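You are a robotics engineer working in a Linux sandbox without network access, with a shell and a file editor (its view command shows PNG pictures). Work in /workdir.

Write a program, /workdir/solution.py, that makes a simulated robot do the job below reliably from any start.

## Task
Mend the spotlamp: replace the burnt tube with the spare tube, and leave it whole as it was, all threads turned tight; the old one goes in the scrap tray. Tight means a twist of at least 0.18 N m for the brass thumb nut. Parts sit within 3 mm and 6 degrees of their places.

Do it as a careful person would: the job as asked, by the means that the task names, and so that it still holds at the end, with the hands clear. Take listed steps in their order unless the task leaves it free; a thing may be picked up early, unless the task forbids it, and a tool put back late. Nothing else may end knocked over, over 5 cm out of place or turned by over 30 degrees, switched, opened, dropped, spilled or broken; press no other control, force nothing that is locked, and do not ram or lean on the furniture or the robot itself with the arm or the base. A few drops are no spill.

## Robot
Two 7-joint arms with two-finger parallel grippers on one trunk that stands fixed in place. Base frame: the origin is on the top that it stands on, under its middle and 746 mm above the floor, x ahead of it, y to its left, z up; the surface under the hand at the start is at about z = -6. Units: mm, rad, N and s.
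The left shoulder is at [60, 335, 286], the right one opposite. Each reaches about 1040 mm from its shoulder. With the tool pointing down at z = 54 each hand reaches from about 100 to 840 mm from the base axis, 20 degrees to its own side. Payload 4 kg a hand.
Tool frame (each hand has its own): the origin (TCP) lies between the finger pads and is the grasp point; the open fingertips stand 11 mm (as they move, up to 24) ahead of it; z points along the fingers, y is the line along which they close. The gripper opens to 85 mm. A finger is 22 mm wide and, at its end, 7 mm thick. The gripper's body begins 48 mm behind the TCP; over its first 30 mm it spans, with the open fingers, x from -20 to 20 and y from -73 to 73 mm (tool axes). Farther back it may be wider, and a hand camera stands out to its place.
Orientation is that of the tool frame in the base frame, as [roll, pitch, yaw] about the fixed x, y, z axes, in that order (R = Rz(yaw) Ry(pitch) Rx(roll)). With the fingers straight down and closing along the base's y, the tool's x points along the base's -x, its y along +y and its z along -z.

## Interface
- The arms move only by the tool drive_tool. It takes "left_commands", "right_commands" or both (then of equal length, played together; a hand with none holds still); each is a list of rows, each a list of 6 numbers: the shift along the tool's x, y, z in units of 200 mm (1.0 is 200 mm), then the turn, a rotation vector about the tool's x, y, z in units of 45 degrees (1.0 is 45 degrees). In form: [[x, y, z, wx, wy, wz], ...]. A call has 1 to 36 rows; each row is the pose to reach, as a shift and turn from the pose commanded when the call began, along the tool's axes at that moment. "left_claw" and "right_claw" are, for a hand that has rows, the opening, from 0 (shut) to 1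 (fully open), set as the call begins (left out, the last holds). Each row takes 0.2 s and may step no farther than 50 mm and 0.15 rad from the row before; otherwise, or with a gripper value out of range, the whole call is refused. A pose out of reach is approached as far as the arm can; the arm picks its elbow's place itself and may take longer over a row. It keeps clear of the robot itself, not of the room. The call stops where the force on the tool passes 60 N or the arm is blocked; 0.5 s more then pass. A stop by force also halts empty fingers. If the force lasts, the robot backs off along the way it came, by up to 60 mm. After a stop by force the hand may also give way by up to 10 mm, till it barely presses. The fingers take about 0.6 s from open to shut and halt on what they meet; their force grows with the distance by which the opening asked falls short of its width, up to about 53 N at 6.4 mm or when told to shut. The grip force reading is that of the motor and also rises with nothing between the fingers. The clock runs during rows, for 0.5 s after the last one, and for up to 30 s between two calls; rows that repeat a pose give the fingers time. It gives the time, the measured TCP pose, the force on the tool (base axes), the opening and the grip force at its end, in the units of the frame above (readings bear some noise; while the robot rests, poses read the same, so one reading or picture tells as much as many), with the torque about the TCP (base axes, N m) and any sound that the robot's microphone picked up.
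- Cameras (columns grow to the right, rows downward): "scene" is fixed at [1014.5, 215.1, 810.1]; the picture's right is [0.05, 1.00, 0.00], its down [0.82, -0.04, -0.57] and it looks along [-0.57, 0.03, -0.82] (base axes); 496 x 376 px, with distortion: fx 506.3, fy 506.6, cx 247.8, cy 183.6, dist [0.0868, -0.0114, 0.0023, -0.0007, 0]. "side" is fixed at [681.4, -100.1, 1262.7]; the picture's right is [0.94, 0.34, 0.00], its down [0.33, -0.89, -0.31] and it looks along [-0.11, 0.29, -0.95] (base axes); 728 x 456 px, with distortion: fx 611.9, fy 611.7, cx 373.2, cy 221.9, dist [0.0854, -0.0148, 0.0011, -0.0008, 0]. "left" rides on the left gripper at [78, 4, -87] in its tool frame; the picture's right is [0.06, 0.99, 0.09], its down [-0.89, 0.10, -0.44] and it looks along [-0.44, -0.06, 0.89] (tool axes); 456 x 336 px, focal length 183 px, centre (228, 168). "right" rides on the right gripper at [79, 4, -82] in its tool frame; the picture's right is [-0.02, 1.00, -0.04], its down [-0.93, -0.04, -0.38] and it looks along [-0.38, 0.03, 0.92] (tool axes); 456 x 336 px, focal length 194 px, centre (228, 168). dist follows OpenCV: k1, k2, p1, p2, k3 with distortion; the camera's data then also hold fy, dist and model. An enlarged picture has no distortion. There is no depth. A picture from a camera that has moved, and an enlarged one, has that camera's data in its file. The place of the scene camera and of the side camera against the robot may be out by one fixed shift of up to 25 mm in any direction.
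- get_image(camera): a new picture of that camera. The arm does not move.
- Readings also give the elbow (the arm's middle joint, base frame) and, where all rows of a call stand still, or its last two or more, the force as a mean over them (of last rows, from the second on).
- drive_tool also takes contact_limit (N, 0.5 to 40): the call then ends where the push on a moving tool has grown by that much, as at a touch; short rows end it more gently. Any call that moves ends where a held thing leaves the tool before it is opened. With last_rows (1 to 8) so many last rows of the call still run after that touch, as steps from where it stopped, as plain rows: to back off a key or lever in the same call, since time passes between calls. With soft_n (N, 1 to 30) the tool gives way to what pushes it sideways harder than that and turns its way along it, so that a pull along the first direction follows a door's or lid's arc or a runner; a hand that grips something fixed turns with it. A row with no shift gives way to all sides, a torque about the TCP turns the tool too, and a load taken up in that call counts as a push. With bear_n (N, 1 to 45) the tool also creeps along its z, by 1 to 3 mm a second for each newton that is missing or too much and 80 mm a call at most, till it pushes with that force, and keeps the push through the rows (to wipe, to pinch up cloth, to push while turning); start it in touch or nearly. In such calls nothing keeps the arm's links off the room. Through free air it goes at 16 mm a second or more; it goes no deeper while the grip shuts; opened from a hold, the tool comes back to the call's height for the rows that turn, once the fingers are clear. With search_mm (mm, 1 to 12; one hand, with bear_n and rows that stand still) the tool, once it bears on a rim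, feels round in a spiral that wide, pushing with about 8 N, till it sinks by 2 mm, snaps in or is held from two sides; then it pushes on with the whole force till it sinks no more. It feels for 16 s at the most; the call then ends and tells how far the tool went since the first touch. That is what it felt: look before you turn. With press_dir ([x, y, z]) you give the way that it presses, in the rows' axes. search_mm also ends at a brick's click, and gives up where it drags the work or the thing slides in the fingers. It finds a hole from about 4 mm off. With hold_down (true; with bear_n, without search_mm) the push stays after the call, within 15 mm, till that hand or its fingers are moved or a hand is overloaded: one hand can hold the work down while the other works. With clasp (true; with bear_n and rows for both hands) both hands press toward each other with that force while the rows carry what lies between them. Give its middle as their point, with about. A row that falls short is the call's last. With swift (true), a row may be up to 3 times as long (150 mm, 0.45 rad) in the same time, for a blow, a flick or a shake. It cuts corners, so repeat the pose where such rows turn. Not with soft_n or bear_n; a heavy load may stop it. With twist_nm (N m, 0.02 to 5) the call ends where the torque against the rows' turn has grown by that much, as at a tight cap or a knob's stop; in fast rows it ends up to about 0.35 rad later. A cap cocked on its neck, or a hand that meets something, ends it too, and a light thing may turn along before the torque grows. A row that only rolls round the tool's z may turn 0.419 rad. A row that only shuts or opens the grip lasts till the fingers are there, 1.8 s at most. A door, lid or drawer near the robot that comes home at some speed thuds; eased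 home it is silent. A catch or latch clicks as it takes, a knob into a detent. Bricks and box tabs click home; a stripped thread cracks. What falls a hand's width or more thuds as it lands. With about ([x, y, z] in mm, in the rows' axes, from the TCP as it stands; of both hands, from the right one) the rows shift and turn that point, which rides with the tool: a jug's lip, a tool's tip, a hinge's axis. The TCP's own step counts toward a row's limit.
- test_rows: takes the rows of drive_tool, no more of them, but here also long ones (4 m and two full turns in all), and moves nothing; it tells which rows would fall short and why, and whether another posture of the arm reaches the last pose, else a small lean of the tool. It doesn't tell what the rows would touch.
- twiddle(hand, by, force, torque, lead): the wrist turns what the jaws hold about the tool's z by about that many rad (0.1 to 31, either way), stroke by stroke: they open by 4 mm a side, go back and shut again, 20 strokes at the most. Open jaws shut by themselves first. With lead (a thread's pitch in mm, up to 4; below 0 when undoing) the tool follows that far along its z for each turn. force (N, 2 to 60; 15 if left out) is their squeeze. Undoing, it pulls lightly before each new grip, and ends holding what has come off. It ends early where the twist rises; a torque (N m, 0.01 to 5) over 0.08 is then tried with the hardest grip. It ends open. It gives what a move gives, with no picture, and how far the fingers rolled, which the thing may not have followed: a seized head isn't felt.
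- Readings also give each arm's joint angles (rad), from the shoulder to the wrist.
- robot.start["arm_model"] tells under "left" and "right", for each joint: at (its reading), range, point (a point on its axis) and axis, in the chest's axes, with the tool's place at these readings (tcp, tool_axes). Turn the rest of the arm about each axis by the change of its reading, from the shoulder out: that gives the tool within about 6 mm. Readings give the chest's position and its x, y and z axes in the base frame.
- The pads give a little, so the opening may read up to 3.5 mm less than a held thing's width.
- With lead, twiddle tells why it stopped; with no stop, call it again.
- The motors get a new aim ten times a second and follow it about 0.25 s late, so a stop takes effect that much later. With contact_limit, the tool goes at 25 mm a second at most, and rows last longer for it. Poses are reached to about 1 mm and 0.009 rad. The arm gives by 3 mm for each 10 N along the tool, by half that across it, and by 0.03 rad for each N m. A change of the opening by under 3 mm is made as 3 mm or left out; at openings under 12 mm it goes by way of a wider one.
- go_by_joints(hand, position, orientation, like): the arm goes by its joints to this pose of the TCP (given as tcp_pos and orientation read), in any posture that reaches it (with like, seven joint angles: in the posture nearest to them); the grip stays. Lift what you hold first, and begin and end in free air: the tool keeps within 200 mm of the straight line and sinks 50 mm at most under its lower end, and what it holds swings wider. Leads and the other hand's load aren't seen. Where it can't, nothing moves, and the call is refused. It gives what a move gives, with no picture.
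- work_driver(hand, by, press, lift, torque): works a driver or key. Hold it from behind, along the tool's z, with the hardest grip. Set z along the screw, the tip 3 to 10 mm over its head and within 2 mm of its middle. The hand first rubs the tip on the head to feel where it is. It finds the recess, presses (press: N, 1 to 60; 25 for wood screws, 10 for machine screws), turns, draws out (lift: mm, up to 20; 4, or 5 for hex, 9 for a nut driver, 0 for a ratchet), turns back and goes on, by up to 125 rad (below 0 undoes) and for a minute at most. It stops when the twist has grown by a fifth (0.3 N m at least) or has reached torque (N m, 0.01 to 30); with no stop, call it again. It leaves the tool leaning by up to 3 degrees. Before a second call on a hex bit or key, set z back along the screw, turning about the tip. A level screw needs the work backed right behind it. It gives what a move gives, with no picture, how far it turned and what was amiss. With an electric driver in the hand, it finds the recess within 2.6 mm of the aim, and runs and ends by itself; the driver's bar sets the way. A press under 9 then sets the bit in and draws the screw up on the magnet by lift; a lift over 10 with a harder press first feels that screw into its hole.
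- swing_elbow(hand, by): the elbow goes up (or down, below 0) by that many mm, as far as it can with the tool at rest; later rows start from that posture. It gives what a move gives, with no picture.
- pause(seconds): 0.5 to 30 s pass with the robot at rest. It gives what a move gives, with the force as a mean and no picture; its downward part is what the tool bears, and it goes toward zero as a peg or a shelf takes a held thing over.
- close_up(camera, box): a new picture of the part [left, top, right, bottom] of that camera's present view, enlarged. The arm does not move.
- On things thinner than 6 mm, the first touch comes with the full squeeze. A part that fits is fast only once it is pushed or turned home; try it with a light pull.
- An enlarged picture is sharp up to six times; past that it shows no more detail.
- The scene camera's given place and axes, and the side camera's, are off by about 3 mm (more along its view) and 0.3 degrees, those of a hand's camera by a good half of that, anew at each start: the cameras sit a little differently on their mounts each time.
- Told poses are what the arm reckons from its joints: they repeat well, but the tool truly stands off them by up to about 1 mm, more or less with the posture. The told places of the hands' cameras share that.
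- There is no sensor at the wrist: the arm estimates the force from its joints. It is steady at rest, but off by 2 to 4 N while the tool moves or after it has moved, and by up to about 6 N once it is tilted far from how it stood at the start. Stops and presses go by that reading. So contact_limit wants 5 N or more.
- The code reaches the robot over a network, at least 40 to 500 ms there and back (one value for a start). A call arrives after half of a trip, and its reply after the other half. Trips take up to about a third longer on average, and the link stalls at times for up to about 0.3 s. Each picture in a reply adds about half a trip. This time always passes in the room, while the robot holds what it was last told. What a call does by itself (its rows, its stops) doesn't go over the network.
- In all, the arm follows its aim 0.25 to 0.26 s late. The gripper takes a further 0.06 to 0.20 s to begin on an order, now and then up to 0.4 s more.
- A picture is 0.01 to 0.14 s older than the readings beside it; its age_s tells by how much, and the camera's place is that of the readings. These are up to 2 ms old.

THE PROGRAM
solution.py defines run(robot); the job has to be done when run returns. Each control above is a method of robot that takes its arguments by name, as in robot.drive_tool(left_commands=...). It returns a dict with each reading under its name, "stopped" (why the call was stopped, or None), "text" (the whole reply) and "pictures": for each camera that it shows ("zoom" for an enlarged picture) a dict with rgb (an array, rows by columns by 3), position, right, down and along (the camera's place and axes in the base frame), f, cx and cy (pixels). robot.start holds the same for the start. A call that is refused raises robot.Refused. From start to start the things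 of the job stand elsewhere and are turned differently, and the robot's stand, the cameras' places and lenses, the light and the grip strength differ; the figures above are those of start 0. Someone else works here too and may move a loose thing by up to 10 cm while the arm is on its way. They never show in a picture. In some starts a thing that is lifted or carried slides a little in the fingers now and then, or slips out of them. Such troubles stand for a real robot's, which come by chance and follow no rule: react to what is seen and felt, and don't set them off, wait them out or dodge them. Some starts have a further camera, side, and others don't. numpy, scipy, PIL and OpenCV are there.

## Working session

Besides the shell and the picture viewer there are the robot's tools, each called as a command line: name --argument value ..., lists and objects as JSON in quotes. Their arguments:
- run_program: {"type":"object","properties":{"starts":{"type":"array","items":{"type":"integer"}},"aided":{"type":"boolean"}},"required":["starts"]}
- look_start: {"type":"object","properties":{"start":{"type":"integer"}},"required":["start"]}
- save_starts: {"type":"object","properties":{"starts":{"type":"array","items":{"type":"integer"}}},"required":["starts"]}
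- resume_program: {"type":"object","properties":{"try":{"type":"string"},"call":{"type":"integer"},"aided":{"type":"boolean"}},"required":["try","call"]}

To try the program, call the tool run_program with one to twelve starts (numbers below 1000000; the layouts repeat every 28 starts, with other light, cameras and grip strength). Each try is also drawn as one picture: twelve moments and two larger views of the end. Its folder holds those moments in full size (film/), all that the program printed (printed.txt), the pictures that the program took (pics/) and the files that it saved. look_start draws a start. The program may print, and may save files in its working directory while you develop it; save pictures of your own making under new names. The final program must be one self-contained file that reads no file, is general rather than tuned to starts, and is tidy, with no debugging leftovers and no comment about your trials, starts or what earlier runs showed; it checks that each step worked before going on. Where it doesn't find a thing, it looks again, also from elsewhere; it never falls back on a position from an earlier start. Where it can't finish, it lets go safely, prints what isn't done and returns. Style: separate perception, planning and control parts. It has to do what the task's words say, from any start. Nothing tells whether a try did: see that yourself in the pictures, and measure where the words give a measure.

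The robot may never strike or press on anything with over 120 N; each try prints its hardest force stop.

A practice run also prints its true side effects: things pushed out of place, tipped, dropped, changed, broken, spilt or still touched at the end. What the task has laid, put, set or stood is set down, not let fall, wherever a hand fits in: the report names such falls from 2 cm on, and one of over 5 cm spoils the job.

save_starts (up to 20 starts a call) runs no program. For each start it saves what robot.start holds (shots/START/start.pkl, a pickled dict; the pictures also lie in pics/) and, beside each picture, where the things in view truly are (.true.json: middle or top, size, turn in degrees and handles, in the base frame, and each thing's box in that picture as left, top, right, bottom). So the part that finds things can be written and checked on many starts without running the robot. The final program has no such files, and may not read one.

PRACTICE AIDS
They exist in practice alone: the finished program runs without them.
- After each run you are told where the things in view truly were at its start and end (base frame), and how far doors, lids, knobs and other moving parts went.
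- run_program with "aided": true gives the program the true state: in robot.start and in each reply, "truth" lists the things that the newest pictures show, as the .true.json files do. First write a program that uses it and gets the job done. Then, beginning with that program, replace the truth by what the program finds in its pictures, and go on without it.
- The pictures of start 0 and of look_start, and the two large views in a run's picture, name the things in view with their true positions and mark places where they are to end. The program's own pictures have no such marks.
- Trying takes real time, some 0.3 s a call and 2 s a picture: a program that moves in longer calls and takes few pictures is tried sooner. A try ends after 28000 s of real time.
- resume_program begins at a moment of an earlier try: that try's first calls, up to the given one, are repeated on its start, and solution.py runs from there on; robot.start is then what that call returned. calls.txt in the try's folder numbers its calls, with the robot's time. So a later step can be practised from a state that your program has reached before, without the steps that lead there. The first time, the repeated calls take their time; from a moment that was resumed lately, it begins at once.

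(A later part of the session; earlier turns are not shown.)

```bash
cd /workdir && sed -n 1,135p src/h_job.py; sed -n 470,530p src/h_job.py
```

```text
# ======================================================================================
# Control: getting to know the place
# ======================================================================================

HIGH = 370.   # a height of the TCP from which the hand clears all that stands on the table


def rise(hand):
    hand.travel(Pose(at_height(hand.pose.p, max(HIGH, hand.pose.p[2])), hand.pose.R))
    if hand.contorted:
        hand.straighten()


def park(hand):
    """Take an arm out of the other one's way."""
    rest = SHOULDERS[hand.side] * (1, 1.5, 1) + (230, 0, 130)
    rise(hand)
    hand.travel(Pose(rest, tool_axes(azimuth(hand.side, rest) + 2 * np.sign(hand.wrist))))


def lamp_guesses(robot, hands, pictures):
    """Where the lamp may be: by the pictures at hand, then with the arms aside, then from the hands."""
    def guesses(views):
        return [pose for pose in guess_lamps(views) if pose.p[0] > 200 and norm(pose.p) < 900][:2]

    yield from guesses([View(picture) for picture in pictures.values()])
    for hand in hands.values():
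        park(hand)
    fixed = [camera for camera in robot.start["pictures"] if camera not in hands]
    yield from guesses([View(robot.get_image(camera=camera)["pictures"][camera]) for camera in fixed])
    for hand, share in product(hands.values(), (1., 0.2)):
        point = vec(520, share * SHOULDERS[hand.side][1], 0)
        take_over(hands, hand.side).travel(hand.viewpoint(point, 460, azimuth(hand.side, point)))
        yield from guesses([hand.look_wide()])


def take_over(hands, side):
    """Get one hand ready high over the table, with the other one parked."""
    for hand in hands.values():
        if hand.side != side:
            park(hand)
    rise(hands[side])
    return hands[side]


def sight_lamp(robot, hands, pictures):
    """Find the lamp; returns the hand that is to do the job, a first fit and the view that gave it."""
    for guess in lamp_guesses(robot, hands, pictures):
        hand = take_over(hands, choose_side(guess))
        top = guess((0, 0, NUT_SEAT))
        hand.travel(hand.viewpoint(top, 360, azimuth(hand.side, top) + np.copysign(2.2, hand.wrist)), WIDE_OPEN)
        view = hand.look(top, 150)
        fit = fit_shut_lamp(guess, view)
        trace("sight", guess.p, fit.pose.p, fit.scale, fit.support)  # DEV
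        if fit.support > 0.55:
            return hand, fit, view
    raise Trouble("the lamp is not to be found")


def look_round(hand, top):
    """Pairs of pictures all round the lamp, and of the table between the lamp and the robot."""
    way, near, pairs = np.sign(hand.wrist), at_height(0.55 * top, top[2]), [hand.look_in_depth()]
    for point, angle in ((near, 0.8), (top + 110 * towards(azimuth(hand.side, top)), 0.), (near, -0.8), (top, -2.2)):
        hand.travel(hand.viewpoint(point, 370, azimuth(hand.side, point) + way * angle))
        pairs.append(hand.look_in_depth())
    return pairs


def feel_height(hand, point):
    """The height at which the shut fingers touch a top that is expected at this point."""
    tips = tip_ahead(0) * UP
    hand.travel(Pose(point + tips + 15 * UP, tool_axes(hand.heading)), 0, stride=12)
    height = hand.pose(tips)[2]
    while hand.slide(-UP, [(height - point[2] + 12, 2)]):
        before, height = height, hand.pose(tips)[2]
        if before - height < 0.6:
            hand.travel(hand.pose.shifted(30 * UP))
            return height
    raise Trouble("the fingers do not feel the lamp where the pictures show it")


def calibrate(hand, bench, fit, view):
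    """Look at the lamp from four sides and touch it; returns its pose and size and the error of the hand's camera."""
    top, way = fit.pose((0, 0, NUT_SEAT * fit.scale)), np.sign(hand.wrist)
    out = azimuth(hand.side, top)
    sides = [[view], [hand.look(top, 120)]]
    rise(hand)
    for angle, lean in ((2.3, way * towards(out)), (0.78, towards(out - np.pi / 2)),
                        (-0.78, -way * towards(out)), (-2.3, np.zeros(3))):
        poses = [hand.viewpoint(top, 175, out + way * angle, size * lean) for size in (0.3, 0., -0.3)]
        hand.travel(max(poses, key=lambda pose: min(bench.clearance(pose), 30)))
        sides.append([hand.look(fit.pose((GRILLE.corners(*span) + GRILLE.seat * UP) * fit.scale), 8)
                      for span in ((-1, -0.3), (0.3, 1))])
    for reach in (7, 3):
        fit = fit_shape(SHUT_LAMP, fit.pose, fit.scale, sum(sides, []), (15, 15, 15, FIXED, FIXED, 0.2), reach,
                        stretch=0.05)
    grille = fit.pose.shifted(GRILLE.seat * fit.scale * UP)
    poses = [recognise(GRILLE, grille, fit.scale, views, (5, 5, 5, 0.02, 0.02, 0.02)) for views in sides]
    sightings = [(views[0], pose) for views, pose in zip(sides, poses) if pose is not None]
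    if len(sightings) < 4:
        raise Trouble("the pictures of the lamp do not agree")
    felt = feel_height(hand, grille((0, 0, HANDLE_TOP * fit.scale)))
    _l, _s, _m = reconcile(sightings, fit.scale, felt); [v.remount(_m) for v in sum(sides, [])]; trace("lamp", SHUT_LAMP, fit.pose, Fit(_l, _s, fit.support), 1, sum(sides, [])); trace(_s, _m * (1, 1, 1, 1e3, 1e3, 1e3), "felt", felt, "seen", grille.p[2] + HANDLE_TOP * fit.scale, len(sightings))  # DEV
    return reconcile(sightings, fit.scale, felt)


# ======================================================================================
# Control: finding, taking and putting parts
# ======================================================================================

@dataclass(eq=False)
class Part:
    name: str
    kind: Kind
    fitted: bool = False      # whether it sits in the lamp
    seat: tuple = (0., 0.)    # where it belongs there
    raised: float = 0.        # how far a nut stands over that on its thread
    pose: Pose = None         # where it was last seen or left
    aside: Pose = None        # its place on the table while the lamp is open


class Fitter:
    """The working hand's skills. Each checks its outcome and raises Trouble where that is amiss."""

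    def __init__(self, hand, bench, lamp, parts):
        self.hand, self.bench, self.lamp, self.scale, self.parts = hand, bench, lamp, bench.scale, parts
        self.table = lamp.p[2]
        self.busy = None   # the part that is being handled, till it lies where it should
        self.held = None   # its pose in the tool's frame, while the fingers have it

    def seat_of(self, part, z=None):
        z = part.kind.seat + part.raised if z is None else z
        return Pose(self.lamp(vec(*part.seat, z) * self.scale), self.lamp.R)

    def set_lamp(self, pose):
        with suppress(*self.mishaps):
            if fitter.held is not None:
                fitter.put_down_here()
            hand.set_fingers(hand.opening + 6)
            rise(hand)

    def locate_lamp(self, headings=()):
        topmost = next(part for part in self.plates + [self.housing] if part.fitted)
        by_studs = self.spare.fitted and not any(nut.fitted for nut in self.nuts)
        return self.fitter.locate_lamp(topmost, by_studs, headings)

    def place_lamp(self, tolerance=15.):
        """Measure the shut lamp; where the work has shifted it, slide it back by the grille's handle."""
        fitter, grille, corners = self.fitter, self.grille, HOUSING.corners()
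        for leeway in (0, 9, 25):
            self.locate_lamp()
            if norm(fitter.lamp(corners) - self.place(corners), axis=1).max() < tolerance + leeway:
                return
            way_back = self.place * fitter.lamp.inverse()
            trace("slide back", fitter.lamp.p - self.place.p, np.degrees(way_back.yaw))  # DEV
            fitter.reach_for(grille, grille.pose * fitter.grip_for(grille, way_back * grille.pose))
            fitter.drag(way_back * fitter.hand.pose)
        raise Trouble("the lamp does not slide back to its place")

    def survey(self):
        pictures, self.pictures, self.fitter = self.pictures, {}, None
        hand, fit, view = sight_lamp(self.robot, self.hands, pictures)
        pairs = look_round(hand, fit.pose((0, 0, NUT_SEAT)))
        hand.light = np.median([pair[0].light for pair in pairs])
        lamp, scale, hand.mount = calibrate(hand, Bench(hand.side, pairs, fit.pose, fit.scale), fit, view)
        for view in sum(pairs, ()):
            view.remount(hand.mount)
        lamp = self.home = self.place = lamp.facing(lamp.p - SHOULDERS[hand.side])
        bench = Bench(hand.side, pairs, lamp, scale)
        self.fitter = Fitter(hand, bench, lamp, [*self.plates, *self.nuts, self.burnt, self.spare, self.tray])
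        for part in (self.spare, self.tray):
            self.fitter.locate(part)
        obstacles = [(part.kind, part.pose) for part in (self.spare, self.tray)]
        on_table = [self.grille, self.screen, *self.nuts]
        for part, place in zip(on_table, bench.lay_out([part.kind for part in on_table], lamp, obstacles)):
            part.aside = place
        trace("aside", [(p.aside.p[:2].round(), round(np.degrees(p.aside.yaw))) for p in on_table], "tall", bench.tall.n)  # DEV

    def grasp_nut(self, nut):
        """Bring the open fingers round a nut on its stud; if the arm barely reaches it, draw the lamp nearer."""
        fitter, hand = self.fitter, self.fitter.hand
        self.place_lamp()
        for _ in range(5):
            fitter.locate(nut)
            if apart(nut.pose.p, fitter.seat_of(nut).p) > 5:
                raise Trouble("the lamp has been moved")
            tool = level(nut.pose.p, hand.heading) * grip_on(NUT, fitter.scale, 0.)
            fitter.reach_for(nut, tool)
            excess = stretch_to(hand.side, tool.shifted(12 * UP)) - EASY_REACH
            if excess < 10:
                return
            fitter.drag(hand.pose.shifted(-min(excess, 30) * towards(azimuth(hand.side, tool.p))))
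            self.locate_lamp()
            self.place = fitter.lamp
        raise Trouble(f"the {nut.name} is out of reach")
```

```bash
cd /workdir && for s in 104 118 124 125; do echo == $s; head -14 runs/045_start$s/log.txt | cut -c1-220; done
```

```text
== 104
== step 0 survey [] call 0
1 drive l 3  t 1.4 [459.1, -29.3, 369.5] h-179.9 [0. 0.] F [0.4, -0.1, -0.8] Tz -0.13 w 85.1 g 0.0 j 2.388 j1 -0.0 e641  
2 drive l 16  t 5.4 [290.0, 503.0, 416.0] h-78.5 [-0.2  0.1] F [0.2, -0.2, 0.0] Tz -0.24 w 85.1 g 0.2 j 1.958 j1 0.6 e705  
3 drive r 4  t 7.0 [472.6, -506.8, 369.8] h180.0 [ 0. -0.] F [0.3, -0.2, -0.5] Tz -0.13 w 85.1 g 0.1 j -2.519 j1 -0.3 e678  
4 drive r 11 {'right_': 1.0} t 10.0 [509.6, -218.2, 339.3] h-110.8 [-0.1 -0. ] F [-0.4, -0.1, -0.1] Tz 0.04 w 85.1 g 0.2 j -2.068 j1 0.7 e678  
  * sight [ 514.25 -211.83   -4.  ] [ 512.02 -219.21   -4.  ] 1.028 0.636
7 drive r 3  t 13.2 [475.5, -227.9, 339.7] h-110.9 [-0.  -0.1] F [0.4, 0.0, 0.2] Tz -0.08 w 85.1 g 0.1 j -2.08 j1 0.7 e690  
9 drive r 17  t 17.9 [292.1, -123.0, 350.3] h-1.7 [-0.   0.3] F [0.9, -0.3, -1.0] Tz -0.17 w 85.1 g 0.0 j -0.75 j1 1.4 e707  
11 drive r 3  t 19.7 [266.5, -147.1, 350.1] h-1.8 [0.  0.2] F [-0.7, -0.1, -0.9] Tz -0.09 w 85.1 g 0.2 j -0.742 j1 1.4 e705  
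13 drive r 11  t 23.2 [629.5, -190.0, 350.3] h14.4 [-0.3 -0.3] F [-0.7, 0.0, 0.5] Tz -0.05 w 85.1 g 0.1 j 0.052 j1 0.5 e603  
15 drive r 3  t 25.0 [595.4, -198.3, 350.1] h14.4 [-0.3 -0.3] F [-0.3, 0.3, 0.2] Tz -0.17 w 85.1 g 0.0 j 0.056 j1 0.6 e633  
17 drive r 12  t 28.7 [283.4, -110.7, 351.1] h90.0 [0.4 0. ] F [-0.4, 0.7, 0.9] Tz -0.08 w 85.1 g 0.1 j 0.805 j1 1.3 e707  
19 drive r 3  t 30.5 [258.7, -135.3, 351.0] h90.0 [0.3 0.2] F [-0.1, 0.8, 0.0] Tz -0.08 w 85.1 g 0.1 j 0.834 j1 1.3 e705  
21 drive r 9  t 33.6 [505.1, -211.4, 350.0] h140.3 [-0.1 -0.1] F [0.2, 0.8, 0.1] Tz -0.03 w 85.1 g 0.1 j 2.176 j1 0.5 e680  
== 118
== step 0 survey [] call 0
1 drive r 4  t 1.6 [443.4, -123.0, 370.2] h-180.0 [-0.  -0.1] F [-0.3, 1.5, -0.4] Tz 0.08 w 85.2 g 0.0 j 2.454 j1 0.6 e681  
2 drive r 16  t 5.6 [289.9, -502.5, 415.6] h78.4 [-0.1  0.2] F [1.7, 0.4, -0.5] Tz 0.15 w 85.2 g 0.0 j 2.016 j1 -1.3 e706  
3 drive l 3  t 7.0 [406.2, 215.6, 369.8] h-180.0 [0. 0.] F [-1.3, 0.9, 0.2] Tz 0.07 w 85.2 g 0.0 j 2.295 j1 -1.0 e662  
4 drive l 9 {'left_c': 1.0} t 9.7 [581.0, -6.7, 339.4] h-158.6 [-1.3 -1.9] F [-3.1, 1.1, 1.0] Tz 0.0 w 85.2 g 0.0 j 1.953 j1 -0.2 e548  
  * sight [593.16  -4.48  -4.  ] [605.57  -7.88  -4.  ] 1.021 0.801
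7 drive l 3  t 13.1 [551.9, 12.2, 339.9] h-158.5 [-1.4 -2. ] F [0.1, 0.1, 2.4] Tz -0.09 w 85.2 g 0.1 j 1.854 j1 -0.3 e574  
9 drive l 11  t 16.6 [337.9, -13.7, 349.3] h-97.2 [0.3 0.3] F [0.4, -0.1, 2.0] Tz 0.08 w 85.2 g 0.1 j 0.489 j1 -0.6 e666  
11 drive l 3  t 18.6 [316.1, 13.1, 349.1] h-97.3 [0.3 0.3] F [-0.8, -1.3, 1.1] Tz 0.16 w 85.2 g 0.0 j 0.517 j1 -0.7 e680  
13 drive l 13  t 22.5 [650.5, -26.3, 343.6] h-31.9 [ -7.7 -12.5] F [-2.2, 0.6, 2.3] Tz -0.05 w 85.2 g 0.1 j -0.119 j1 -0.1 e566  
15 drive l 3  t 24.4 [620.2, -8.1, 344.1] h-32.0 [ -7.7 -12.5] F [-1.5, -1.4, 2.4] Tz 0.04 w 85.2 g 0.1 j -0.18 j1 -0.2 e600  
17 drive l 9  t 27.6 [342.4, 0.9, 350.3] h-5.4 [0.  0.1] F [0.5, 0.0, 1.9] Tz 0.19 w 85.2 g 0.0 j -0.942 j1 -0.4 e682  
19 drive l 3  t 29.5 [319.9, 28.0, 349.6] h-5.4 [0.  0.1] F [-1.3, -0.4, 0.9] Tz 0.14 w 85.2 g 0.3 j -0.911 j1 -0.5 e694  
21 drive l 16  t 34.0 [586.4, 7.9, 348.5] h94.0 [-1.6 -2.3] F [-0.1, 0.2, 0.1] Tz 0.15 w 85.2 g 0.1 j -2.218 j1 -0.0 e584  
== 124
== step 0 survey [] call 0
1 drive l 5  t 1.8 [376.0, 23.5, 370.0] h-180.0 [0. 0.] F [-1.3, 0.9, 0.3] Tz -0.08 w 85.1 g 0.1 j 2.337 j1 -0.1 e687  
2 drive l 16  t 5.9 [289.9, 502.9, 415.9] h-78.4 [-0.1  0.3] F [0.0, -0.3, 0.0] Tz -0.02 w 85.1 g 0.1 j 1.953 j1 0.6 e705  
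3 drive r 5  t 7.7 [495.0, -506.4, 370.5] h180.0 [-0.  -0.1] F [2.2, -0.5, -2.3] Tz -0.1 w 85.1 g 0.0 j -2.494 j1 -0.3 e666  
4 drive r 11 {'right_': 1.0} t 10.7 [616.1, -220.9, 341.4] h-113.0 [0.2 0.1] F [0.9, -0.2, -1.9] Tz -0.02 w 85.1 g 0.0 j -2.012 j1 0.6 e616  
  * sight [ 616.11 -205.77   -4.  ] [ 605.03 -206.     -4.  ] 1.058 0.929
7 drive r 3  t 14.0 [581.3, -228.0, 341.4] h-113.0 [0.1 0. ] F [1.3, -0.4, -1.4] Tz 0.0 w 85.1 g 0.2 j -2.002 j1 0.6 e642  
9 drive r 16  t 18.6 [350.3, -109.8, 352.3] h-6.9 [ 0.  -0.1] F [2.3, 0.8, -0.9] Tz -0.09 w 85.1 g 0.1 j -0.764 j1 1.3 e703  
11 drive r 3  t 20.6 [322.4, -130.7, 352.0] h-6.5 [ 0.  -0.1] F [2.2, -1.3, -0.2] Tz 0.01 w 85.1 g 0.1 j -0.759 j1 1.3 e706  
13 drive r 11  t 24.1 [687.9, -182.2, 350.6] h13.2 [ 1.7 -7.7] F [2.4, -1.4, -1.0] Tz -0.02 w 85.1 g 0.1 j 0.03 j1 0.5 e584  
15 drive r 3  t 26.0 [655.0, -190.1, 351.4] h13.1 [ 1.7 -7.7] F [3.0, 0.6, -0.9] Tz -0.14 w 85.1 g 0.2 j 0.035 j1 0.5 e619  
17 drive r 13  t 29.9 [327.7, -97.2, 353.0] h85.1 [0.  0.2] F [1.8, -0.6, 0.1] Tz -0.14 w 85.1 g 0.0 j 0.744 j1 1.2 e704  
19 drive r 3  t 31.8 [301.4, -119.9, 352.8] h85.1 [0.  0.2] F [2.2, -0.8, -2.0] Tz 0.02 w 85.1 g 0.0 j 0.768 j1 1.2 e706  
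21 drive r 10  t 35.2 [588.5, -200.2, 351.6] h139.2 [-0.2  0. ] F [1.0, -0.8, -0.9] Tz -0.22 w 85.1 g 0.1 j 2.117 j1 0.4 e635  
== 125
== step 0 survey [] call 0
1 drive r 3  t 1.3 [374.8, 17.5, 370.0] h-179.9 [0. 0.] F [-0.4, 1.8, -0.1] Tz 0.17 w 85.2 g 0.1 j 2.307 j1 1.7 e677  
2 drive r 16  t 5.1 [290.2, -503.1, 416.0] h78.5 [-0.1 -0.1] F [0.3, 0.9, 0.2] Tz 0.06 w 85.2 g 0.2 j 1.918 j1 -0.4 e704  
3 drive l 3  t 6.3 [361.5, 526.7, 370.4] h180.0 [-0.1  0. ] F [-0.4, -0.5, 0.8] Tz -0.03 w 85.2 g 0.0 j -2.496 j1 0.4 e704  
4 drive l 9 {'left_c': 1.0} t 8.8 [550.9, 400.6, 339.6] h133.1 [0.2 0.1] F [-0.7, 0.2, -0.2] Tz 0.1 w 85.2 g 0.0 j -2.093 j1 0.1 e664  
  * sight [560.92 397.66  -4.  ] [548.2  412.84  -4.  ] 1.064 0.840
7 drive l 3  t 11.2 [516.5, 395.7, 340.3] h133.2 [0.3 0. ] F [0.4, 1.4, 0.6] Tz 0.01 w 85.2 g 0.1 j -2.1 j1 0.2 e679  
9 drive l 17  t 15.4 [309.7, 237.3, 352.0] h21.8 [-0.1  0.2] F [-0.3, 0.0, 0.5] Tz 0.02 w 85.2 g 0.0 j -0.712 j1 -0.1 e704  
11 drive l 3  t 17.1 [277.9, 249.5, 351.6] h21.8 [-0.1  0.2] F [0.0, -0.8, 0.1] Tz 0.01 w 85.2 g 0.0 j -0.696 j1 -0.1 e699  
13 drive l 12  t 20.3 [660.9, 436.1, 351.1] h9.0 [ 0.  -1.3] F [0.0, -0.4, -0.8] Tz 0.08 w 85.2 g 0.1 j 0.056 j1 0.0 e582  
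15 drive l 3  t 21.8 [626.3, 430.5, 350.7] h9.1 [ 0.  -1.3] F [-0.4, -0.9, 0.2] Tz 0.07 w 85.2 g 0.3 j 0.065 j1 0.0 e620  
17 drive l 13  t 25.4 [309.7, 218.2, 349.6] h-70.1 [0.1 0. ] F [0.1, -0.5, -0.1] Tz 0.09 w 85.2 g 0.1 j 0.838 j1 -0.3 e705  
19 drive l 3  t 26.8 [278.3, 232.7, 349.3] h-70.0 [-0.  -0.2] F [1.1, -0.1, -0.9] Tz 0.05 w 85.2 g 0.1 j 0.874 j1 -0.3 e700  
21 drive l 10  t 29.5 [548.0, 399.2, 350.9] h-117.1 [0.1 0. ] F [-0.7, -0.8, 0.4] Tz 0.15 w 85.2 g 0.0 j 2.182 j1 -0.0 e667  
```

```bash
cd /workdir && for s in 104 116 118 119 121 123 124 125; do echo == $s; grep -A1 "lamp SHUT" runs/045_start$s/log.txt | head -2| cut -c1-220; grep -A1 "lamp SHUT" runs/04[012]_start$s/log.txt 2>/dev/null| head -2| cut -c1-220; done; sed -n 14,70p runs/045_start124/log.txt | cut -c1-200
```

```text
== 104
  * #6 lamp SHUT_LAMP [ 514.98 -216.81   -9.53] yaw -16.0 tilt 0.0 d [ 1.34  1.46 -0.4 ] sup 0.51 col 1.00 ('TRUE', [515.0, -217.0, 33.0], -16.0, 0, -9.0)
  * 1.048 [-0.54  1.18 -1.58 -2.74 -3.57 -1.04] felt 88.100 seen 87.640 5
  * #0 lamp SHUT_LAMP [ 515.06 -216.84   -9.87] yaw -15.8 tilt 0.0 d [0. 0. 0.] sup 0.83 col 1.00 ('TRUE', [515.0, -217.0, 33.0], -16.0, 0, -9.0)
  * 1.044 [-0.45  0.86 -0.25 -0.   -0.   -0.  ]
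== 116
  * #6 lamp SHUT_LAMP [593.66 206.21  -4.58] yaw -160.0 tilt 0.0 d [ 0.44 -0.04  7.35] sup 0.60 col 1.00 ('TRUE', [594.0, 207.0, 36.0], 20.0, 0, -5.0)
  * 0.995 [-0.74  1.21  2.18 -0.57 -1.3   0.19] felt 88.100 seen 83.697 6
== 118
  * #6 lamp SHUT_LAMP [607.64  -7.92  -2.56] yaw -130.4 tilt 0.0 d [0.09 0.37 7.2 ] sup 0.56 col 1.00 ('TRUE', [608.0, -8.0, 38.0], 50.0, 0, -3.0)
  * 1.011 [-0.37  0.82  2.79 -2.12 -1.54 -0.75] felt 91.500 seen 87.949 6
== 119
  * #6 lamp SHUT_LAMP [530.93  46.51  -5.93] yaw 54.7 tilt 0.0 d [-0.83  0.66 -2.25] sup 0.69 col 1.00 ('TRUE', [529.0, 46.0, 35.0], 54.0, 0, -7.0)
  * 1.050 [-0.31  2.01 -1.62  4.5  -1.4   0.11] felt 91.900 seen 92.913 6
  * #0 lamp SHUT_LAMP [532.17  45.68 -11.45] yaw 54.8 tilt 0.0 d [0. 0. 0.] sup 0.80 col 1.00 ('TRUE', [529.0, 46.0, 35.0], 54.0, 0, -7.0)
  * 1.048 [-2.21  2.02  4.89  0.01  0.    0.  ]
== 121
  * #6 lamp SHUT_LAMP [ 446.87 -182.5    -5.35] yaw -37.8 tilt 0.0 d [ 1.23  1.24 -1.21] sup 0.63 col 1.00 ('TRUE', [447.0, -182.0, 35.0], -38.0, 0, -6.0)
  * 1.003 [-1.44  0.9   0.11  2.27 -1.46  0.39] felt 88.100 seen 88.788 6
== 123
  * #6 lamp SHUT_LAMP [531.53 178.1   -2.62] yaw -88.5 tilt 0.0 d [-0.69  0.1  -0.12] sup 0.56 col 1.00 ('TRUE', [532.0, 179.0, 40.0], 91.0, 0, -3.0)
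  * 1.060 [-0.14  0.48 -3.89  2.82 -2.82 -0.6 ] felt 96.000 seen 94.959 6
== 124
  * #6 lamp SHUT_LAMP [ 604.03 -207.61   -2.93] yaw 4.0 tilt 0.0 d [-0.4   0.09 -6.11] sup 0.60 col 1.00 ('TRUE', [604.0, -208.0, 40.0], 4.0, 0, -3.0)
  * 1.064 [ 0.15 -1.42 -4.33 -0.21  0.61  0.24] felt 96.200 seen 99.387 6
== 125
  * #6 lamp SHUT_LAMP [549.26 412.96  -2.09] yaw 49.3 tilt 0.0 d [ 0.48 -0.06  1.62] sup 0.70 col 1.00 ('TRUE', [550.0, 413.0, 41.0], 49.0, 0, -3.0)
  * 1.067 [ 0.1   0.71 -2.75 -1.41 -0.15 -0.14] felt 97.300 seen 95.236 6
21 drive r 10  t 35.2 [588.5, -200.2, 351.6] h139.2 [-0.2  0. ] F [1.0, -0.8, -0.9] Tz -0.22 w 85.1 g 0.1 j 2.117 j1 0.4 e635  
23 drive r 3  t 37.2 [554.7, -209.0, 352.3] h139.2 [-0.1 -0. ] F [1.9, 0.4, -0.2] Tz -0.06 w 85.1 g 0.0 j 2.112 j1 0.4 e657  
26 drive r 3  t 40.4 [554.9, -209.0, 369.6] h139.2 [-0.2  0. ] F [0.9, 1.1, -0.9] Tz -0.12 w 85.1 g 0.1 j 2.114 j1 0.4 e656  
27 drive r 8  t 42.8 [634.3, -253.4, 148.8] h145.2 [16.9  3.8] F [2.2, 0.0, -0.4] Tz 0.04 w 85.1 g 0.1 j 2.513 j1 -0.0 e565  
30 drive r 17  t 48.0 [557.8, -236.5, 149.9] h57.9 [  4.  -16.7] F [2.5, 0.4, -2.6] Tz -0.04 w 85.1 g 0.0 j 1.019 j1 0.5 e662  
33 drive r 17  t 53.3 [574.7, -158.5, 148.8] h-31.1 [-16.7  -4.2] F [2.4, 0.2, -1.0] Tz -0.05 w 85.1 g 0.1 j -0.684 j1 1.3 e559  
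36 drive r 16  t 58.4 [625.2, -181.0, 160.8] h-118.6 [-0.3  0.4] F [0.9, 1.3, -0.4] Tz -0.06 w 85.1 g 0.0 j -1.836 j1 1.0 e529  
  * #0 recognise GRILLE [ 604.47 -207.91   73.45] yaw 4.0 tilt 0.1 d [ 0.02 -0.24  2.58] sup 0.93 col 0.89 ('TRUE', [604.0, -208.0, 81.0], 4.0, 0, 66.0)
  * #1 recognise GRILLE [ 602.83 -207.68   74.07] yaw 4.0 tilt 0.4 d [-1.6  0.1  3.2] sup 0.93 col 0.89 ('TRUE', [604.0, -208.0, 81.0], 4.0, 0, 66.0)
  * #2 recognise GRILLE [ 605.56 -208.74   68.26] yaw 4.0 tilt 0.2 d [ 1.05 -1.15 -2.6 ] sup 0.94 col 0.93 ('TRUE', [604.0, -208.0, 81.0], 4.0, 0, 66.0)
  * #3 recognise GRILLE [ 602.88 -208.92   67.96] yaw 4.0 tilt 0.1 d [-1.63 -1.14 -2.91] sup 0.95 col 0.94 ('TRUE', [604.0, -208.0, 81.0], 4.0, 0, 66.0)
  * #4 recognise GRILLE [ 602.43 -206.31   67.81] yaw 4.0 tilt 0.1 d [-1.9   1.49 -3.06] sup 0.93 col 0.92 ('TRUE', [604.0, -208.0, 81.0], 4.0, 0, 66.0)
  * #5 recognise GRILLE [ 604.88 -206.34   68.44] yaw 4.0 tilt 0.1 d [ 0.54  1.29 -2.43] sup 0.95 col 0.94 ('TRUE', [604.0, -208.0, 81.0], 4.0, 0, 66.0)
39 drive r 6 {'right_': 0.0} t 62.4 [604.7, -207.4, 137.6] h-118.5 [ 0.1 -0.3] F [1.8, 1.0, 0.6] Tz -0.02 w 0.0 g 29.0 j -1.724 j1 1.0 e537  
40 drive r 14 {'contac': 6.5} t 66.0 [604.9, -207.3, 120.2] h-118.5 [ 0.1 -0.2] F [0.5, -0.5, -0.5] Tz -0.04 w 0.0 g 29.4 j -1.714 j1 1.0 e530 STOP stopped in row 14 (right hand): touch 
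41 drive r 5 {'contac': 6.5} t 67.7 [605.0, -207.5, 120.2] h-118.5 [ 0.1 -0.3] F [0.1, -0.1, -0.5] Tz 0.03 w 0.0 g 29.2 j -1.716 j1 1.0 e530 STOP stopped in row 4 (right hand): touch 
42 drive r 3  t 69.0 [604.3, -207.7, 150.0] h-118.5 [ 0.1 -0.3] F [2.6, 0.5, -1.1] Tz -0.13 w 0.0 g 29.6 j -1.74 j1 1.0 e544  
  * #6 lamp SHUT_LAMP [ 604.03 -207.61   -2.93] yaw 4.0 tilt 0.0 d [-0.4   0.09 -6.11] sup 0.60 col 1.00 ('TRUE', [604.0, -208.0, 40.0], 4.0, 0, -3.0)
  * 1.064 [ 0.15 -1.42 -4.33 -0.21  0.61  0.24] felt 96.200 seen 99.387 6
43 drive r 22 {'right_': 1.0} t 75.1 [741.8, -169.6, 337.5] h13.1 [  3.8 -16.2] F [2.0, 0.3, -2.5] Tz -0.21 w 85.1 g 0.1 j 0.162 j1 0.6 e569  
  * rated [(np.float64(1.24), array([ 763., -359.,    7.])), (np.float64(1.24), array([ 763., -359.,    7.])), (np.float64(0.91), array([ 644., -214.,   -3.]))]
48 drive r 11 {'right_': 1.0} t 81.6 [729.5, -355.2, 98.9] h4.3 [-0.2 -0. ] F [0.2, 0.6, 0.0] Tz 0.07 w 85.1 g 0.0 j 0.333 j1 0.1 e477  
  * #7 recognise SPARE [ 763.64 -358.06    7.85] yaw 4.6 tilt 0.3 d [0.35 0.86 1.15] sup 0.99 col 0.95 ('TRUE', [761.0, -359.0, 5.0], 4.0, 0, -3.0)
51 drive r 11 {'right_': 1.0} t 85.7 [742.4, -170.5, 338.7] h12.7 [  3.8 -15.8] F [2.3, 0.6, -1.3] Tz -0.18 w 85.1 g 0.0 j 0.148 j1 0.6 e567  
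  * rated [(np.float64(1.35), array([ 802., -141.,   -2.])), (np.float64(0.57), array([ 781., -106.,   -3.]))]
56 drive r 15 {'right_': 1.0} t 92.4 [775.6, -114.4, 116.4] h-58.9 [ 2.4 -9.6] F [2.5, -0.1, -1.6] Tz -0.04 w 85.1 g 0.1 j -1.117 j1 0.8 e444  
  * #8 recognise TRAY [ 801.24 -144.69    0.49] yaw 121.1 tilt 0.0 d [-2.21  2.65  2.02] sup 1.00 col 0.92 None
  * layouts 16 256
  * aside [(array([ 392., -284.]), 94), (array([ 256., -308.]), 94), (array([ 584., -356.]), 4), (array([ 512., -364.]), 4)] tall 18851
== step 1 undo_nut ['far thumb nut'] call 57
58 drive r 14 {'right_': 1.0} t 97.2 [571.3, -204.8, 161.6] h4.1 [ 0.  -0.3] F [2.6, 0.0, -2.1] Tz -0.04 w 85.1 g 0.1 j 0.148 j1 0.8 e610  
  * #9 recognise GRILLE [ 606.69 -207.36   70.39] yaw 3.9 tilt 0.2 d [2.67 0.06 3.66] sup 0.95 col 0.88 ('TRUE', [604.0, -208.0, 81.0], 4.0, 0, 66.0)
61 drive r 4 {'right_': 1.0} t 99.9 [623.3, -210.7, 153.2] h11.9 [0.1 0.2] F [2.4, 0.9, -0.8] Tz 0.09 w 85.1 g 0.0 j 0.271 j1 0.7 e579  
  * #10 recognise NUT [ 698.88 -200.81   71.39] yaw 3.9 tilt 0.0 d [0.26 0.25 0.19] sup 0.96 col 0.95 ('TRUE', [697.0, -202.0, 81.0], 170.0, 0, 73.0)
63 drive r 6 {'right_': 0.45} t 102.5 [698.8, -200.7, 129.9] h11.9 [ 0.1 -0.2] F [1.2, -0.7, -0.8] Tz 0.14 w 38.3 g 0.0 j 0.215 j1 0.6 e512  
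  * #11 recognise NUT [ 695.64 -201.72   71.53] yaw 3.9 tilt 0.0 d [-3.3  -0.69  0.15] sup 0.83 col 0.95 ('TRUE', [697.0, -202.0, 81.0], 170.0, 0, 73.0)
  * SETBACK the far thumb nut is no longer where it was
65 drive r 3 {'right_': 0.54} t 104.6 [698.8, -200.8, 130.1] h11.9 [ 0.1 -0.2] F [1.1, -0.6, -0.8] Tz 0.14 w 46.5 g 0.0 j 0.215 j1 0.6 e512  
66 drive r 6  t 106.6 [698.9, -201.0, 160.5] h11.9 [ 0.1 -0.2] F [3.1, -1.4, -0.9] Tz -0.15 w 46.5 g 0.1 j 0.201 j1 0.6 e521  
== step 1 undo_nut ['far thumb nut'] call 66
67 drive r 5 {'right_': 1.0} t 108.6 [574.1, -203.7, 162.5] h4.1 [-0.1 -0. ] F [1.8, 0.3, 0.0] Tz -0.1 w 85.1 g 0.0 j 0.134 j1 0.8 e609  
  * #12 recognise GRILLE [ 606.71 -207.36   70.37] yaw 3.9 tilt 0.1 d [0.02 0.   3.65] sup 0.96 col 0.88 ('TRUE', [604.0, -208.0, 81.0], 4.0, 0, 66.0)
70 drive r 4 {'right_': 1.0} t 111.4 [622.8, -210.4, 153.3] h11.6 [0.2 0. ] F [1.4, 1.2, -0.6] Tz -0.01 w 85.1 g 0.1 j 0.272 j1 0.7 e579  
  * #13 recognise NUT [ 699.01 -200.67   71.39] yaw 3.9 tilt 0.0 d [0.39 0.34 0.2 ] sup 0.96 col 0.95 ('TRUE', [697.0, -202.0, 81.0], 170.0, 0, 73.0)
72 drive r 6 {'right_': 0.45} t 114.0 [699.3, -201.0, 130.0] h11.6 [-0.4  0.2] F [1.7, 0.3, -1.2] Tz 0.03 w 38.9 g 0.0 j 0.208 j1 0.6 e509  
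  * #14 recognise NUT [ 695.71 -201.36   71.55] yaw 3.9 tilt 0.0 d [-3.34 -0.46  0.16] sup 0.84 col 0.95 ('TRUE', [697.0, -202.0, 81.0], 170.0, 0, 73.0)
  * SETBACK the far thumb nut is no longer where it was
74 drive r 3 {'right_': 0.55} t 116.2 [699.4, -201.1, 130.2] h11.6 [-0.4  0.2] F [1.6, 0.0, -1.5] Tz 0.04 w 46.9 g 0.1 j 0.208 j1 0.6 e509  
75 drive r 5  t 118.0 [699.3, -200.7, 159.7] h11.6 [-0.4  0.2] F [0.8, 0.4, -1.4] Tz -0.17 w 46.9 g 0.2 j 0.192 j1 0.6 e518  
== step 1 undo_nut ['far thumb nut'] call 75
76 drive r 5 {'right_': 1.0} t 120.0 [574.2, -204.2, 162.3] h3.9 [ 0.3 -0.2] F [2.5, 1.7, -0.8] Tz -0.18 w 84.8 g 0.0 j 0.14 j1 0.8 e609  
  * #15 recognise GRILLE [ 606.69 -207.61   70.68] yaw 3.9 tilt 0.2 d [-0.04 -0.25  3.95] sup 0.94 col 0.88 ('TRUE', [604.0, -208.0, 81.0], 4.0, 0, 66.0)
79 drive r 4 {'right_': 1.0} t 122.9 [623.2, -210.7, 153.6] h11.8 [-0. -0.] F [1.2, 0.7, 0.5] Tz -0.1 w 84.8 g 0.0 j 0.264 j1 0.7 e580  
  * #16 recognise NUT [ 699.01 -200.79   71.39] yaw 3.9 tilt 0.0 d [0.41 0.48 0.19] sup 0.96 col 0.95 ('TRUE', [697.0, -202.0, 81.0], 170.0, 0, 73.0)
81 drive r 6 {'right_': 0.45} t 125.5 [698.5, -200.2, 129.6] h11.8 [-0.1  0.2] F [2.9, 0.8, 0.0] Tz -0.01 w 38.9 g 0.1 j 0.204 j1 0.6 e511  
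82 drive r 2  t 126.7 [699.5, -200.8, 129.8] h11.8 [-0.1  0.2] F [1.9, -0.6, -0.3] Tz -0.01 w 38.9 g 0.1 j 0.204 j1 0.6 e510  
  * #17 recognise NUT [ 695.75 -201.51   71.53] yaw 3.9 tilt 0.0 d [-3.31 -0.49  0.14] sup 0.88 col 0.95 ('TRUE', [697.0, -202.0, 81.0], 170.0, 0, 73.0)
```

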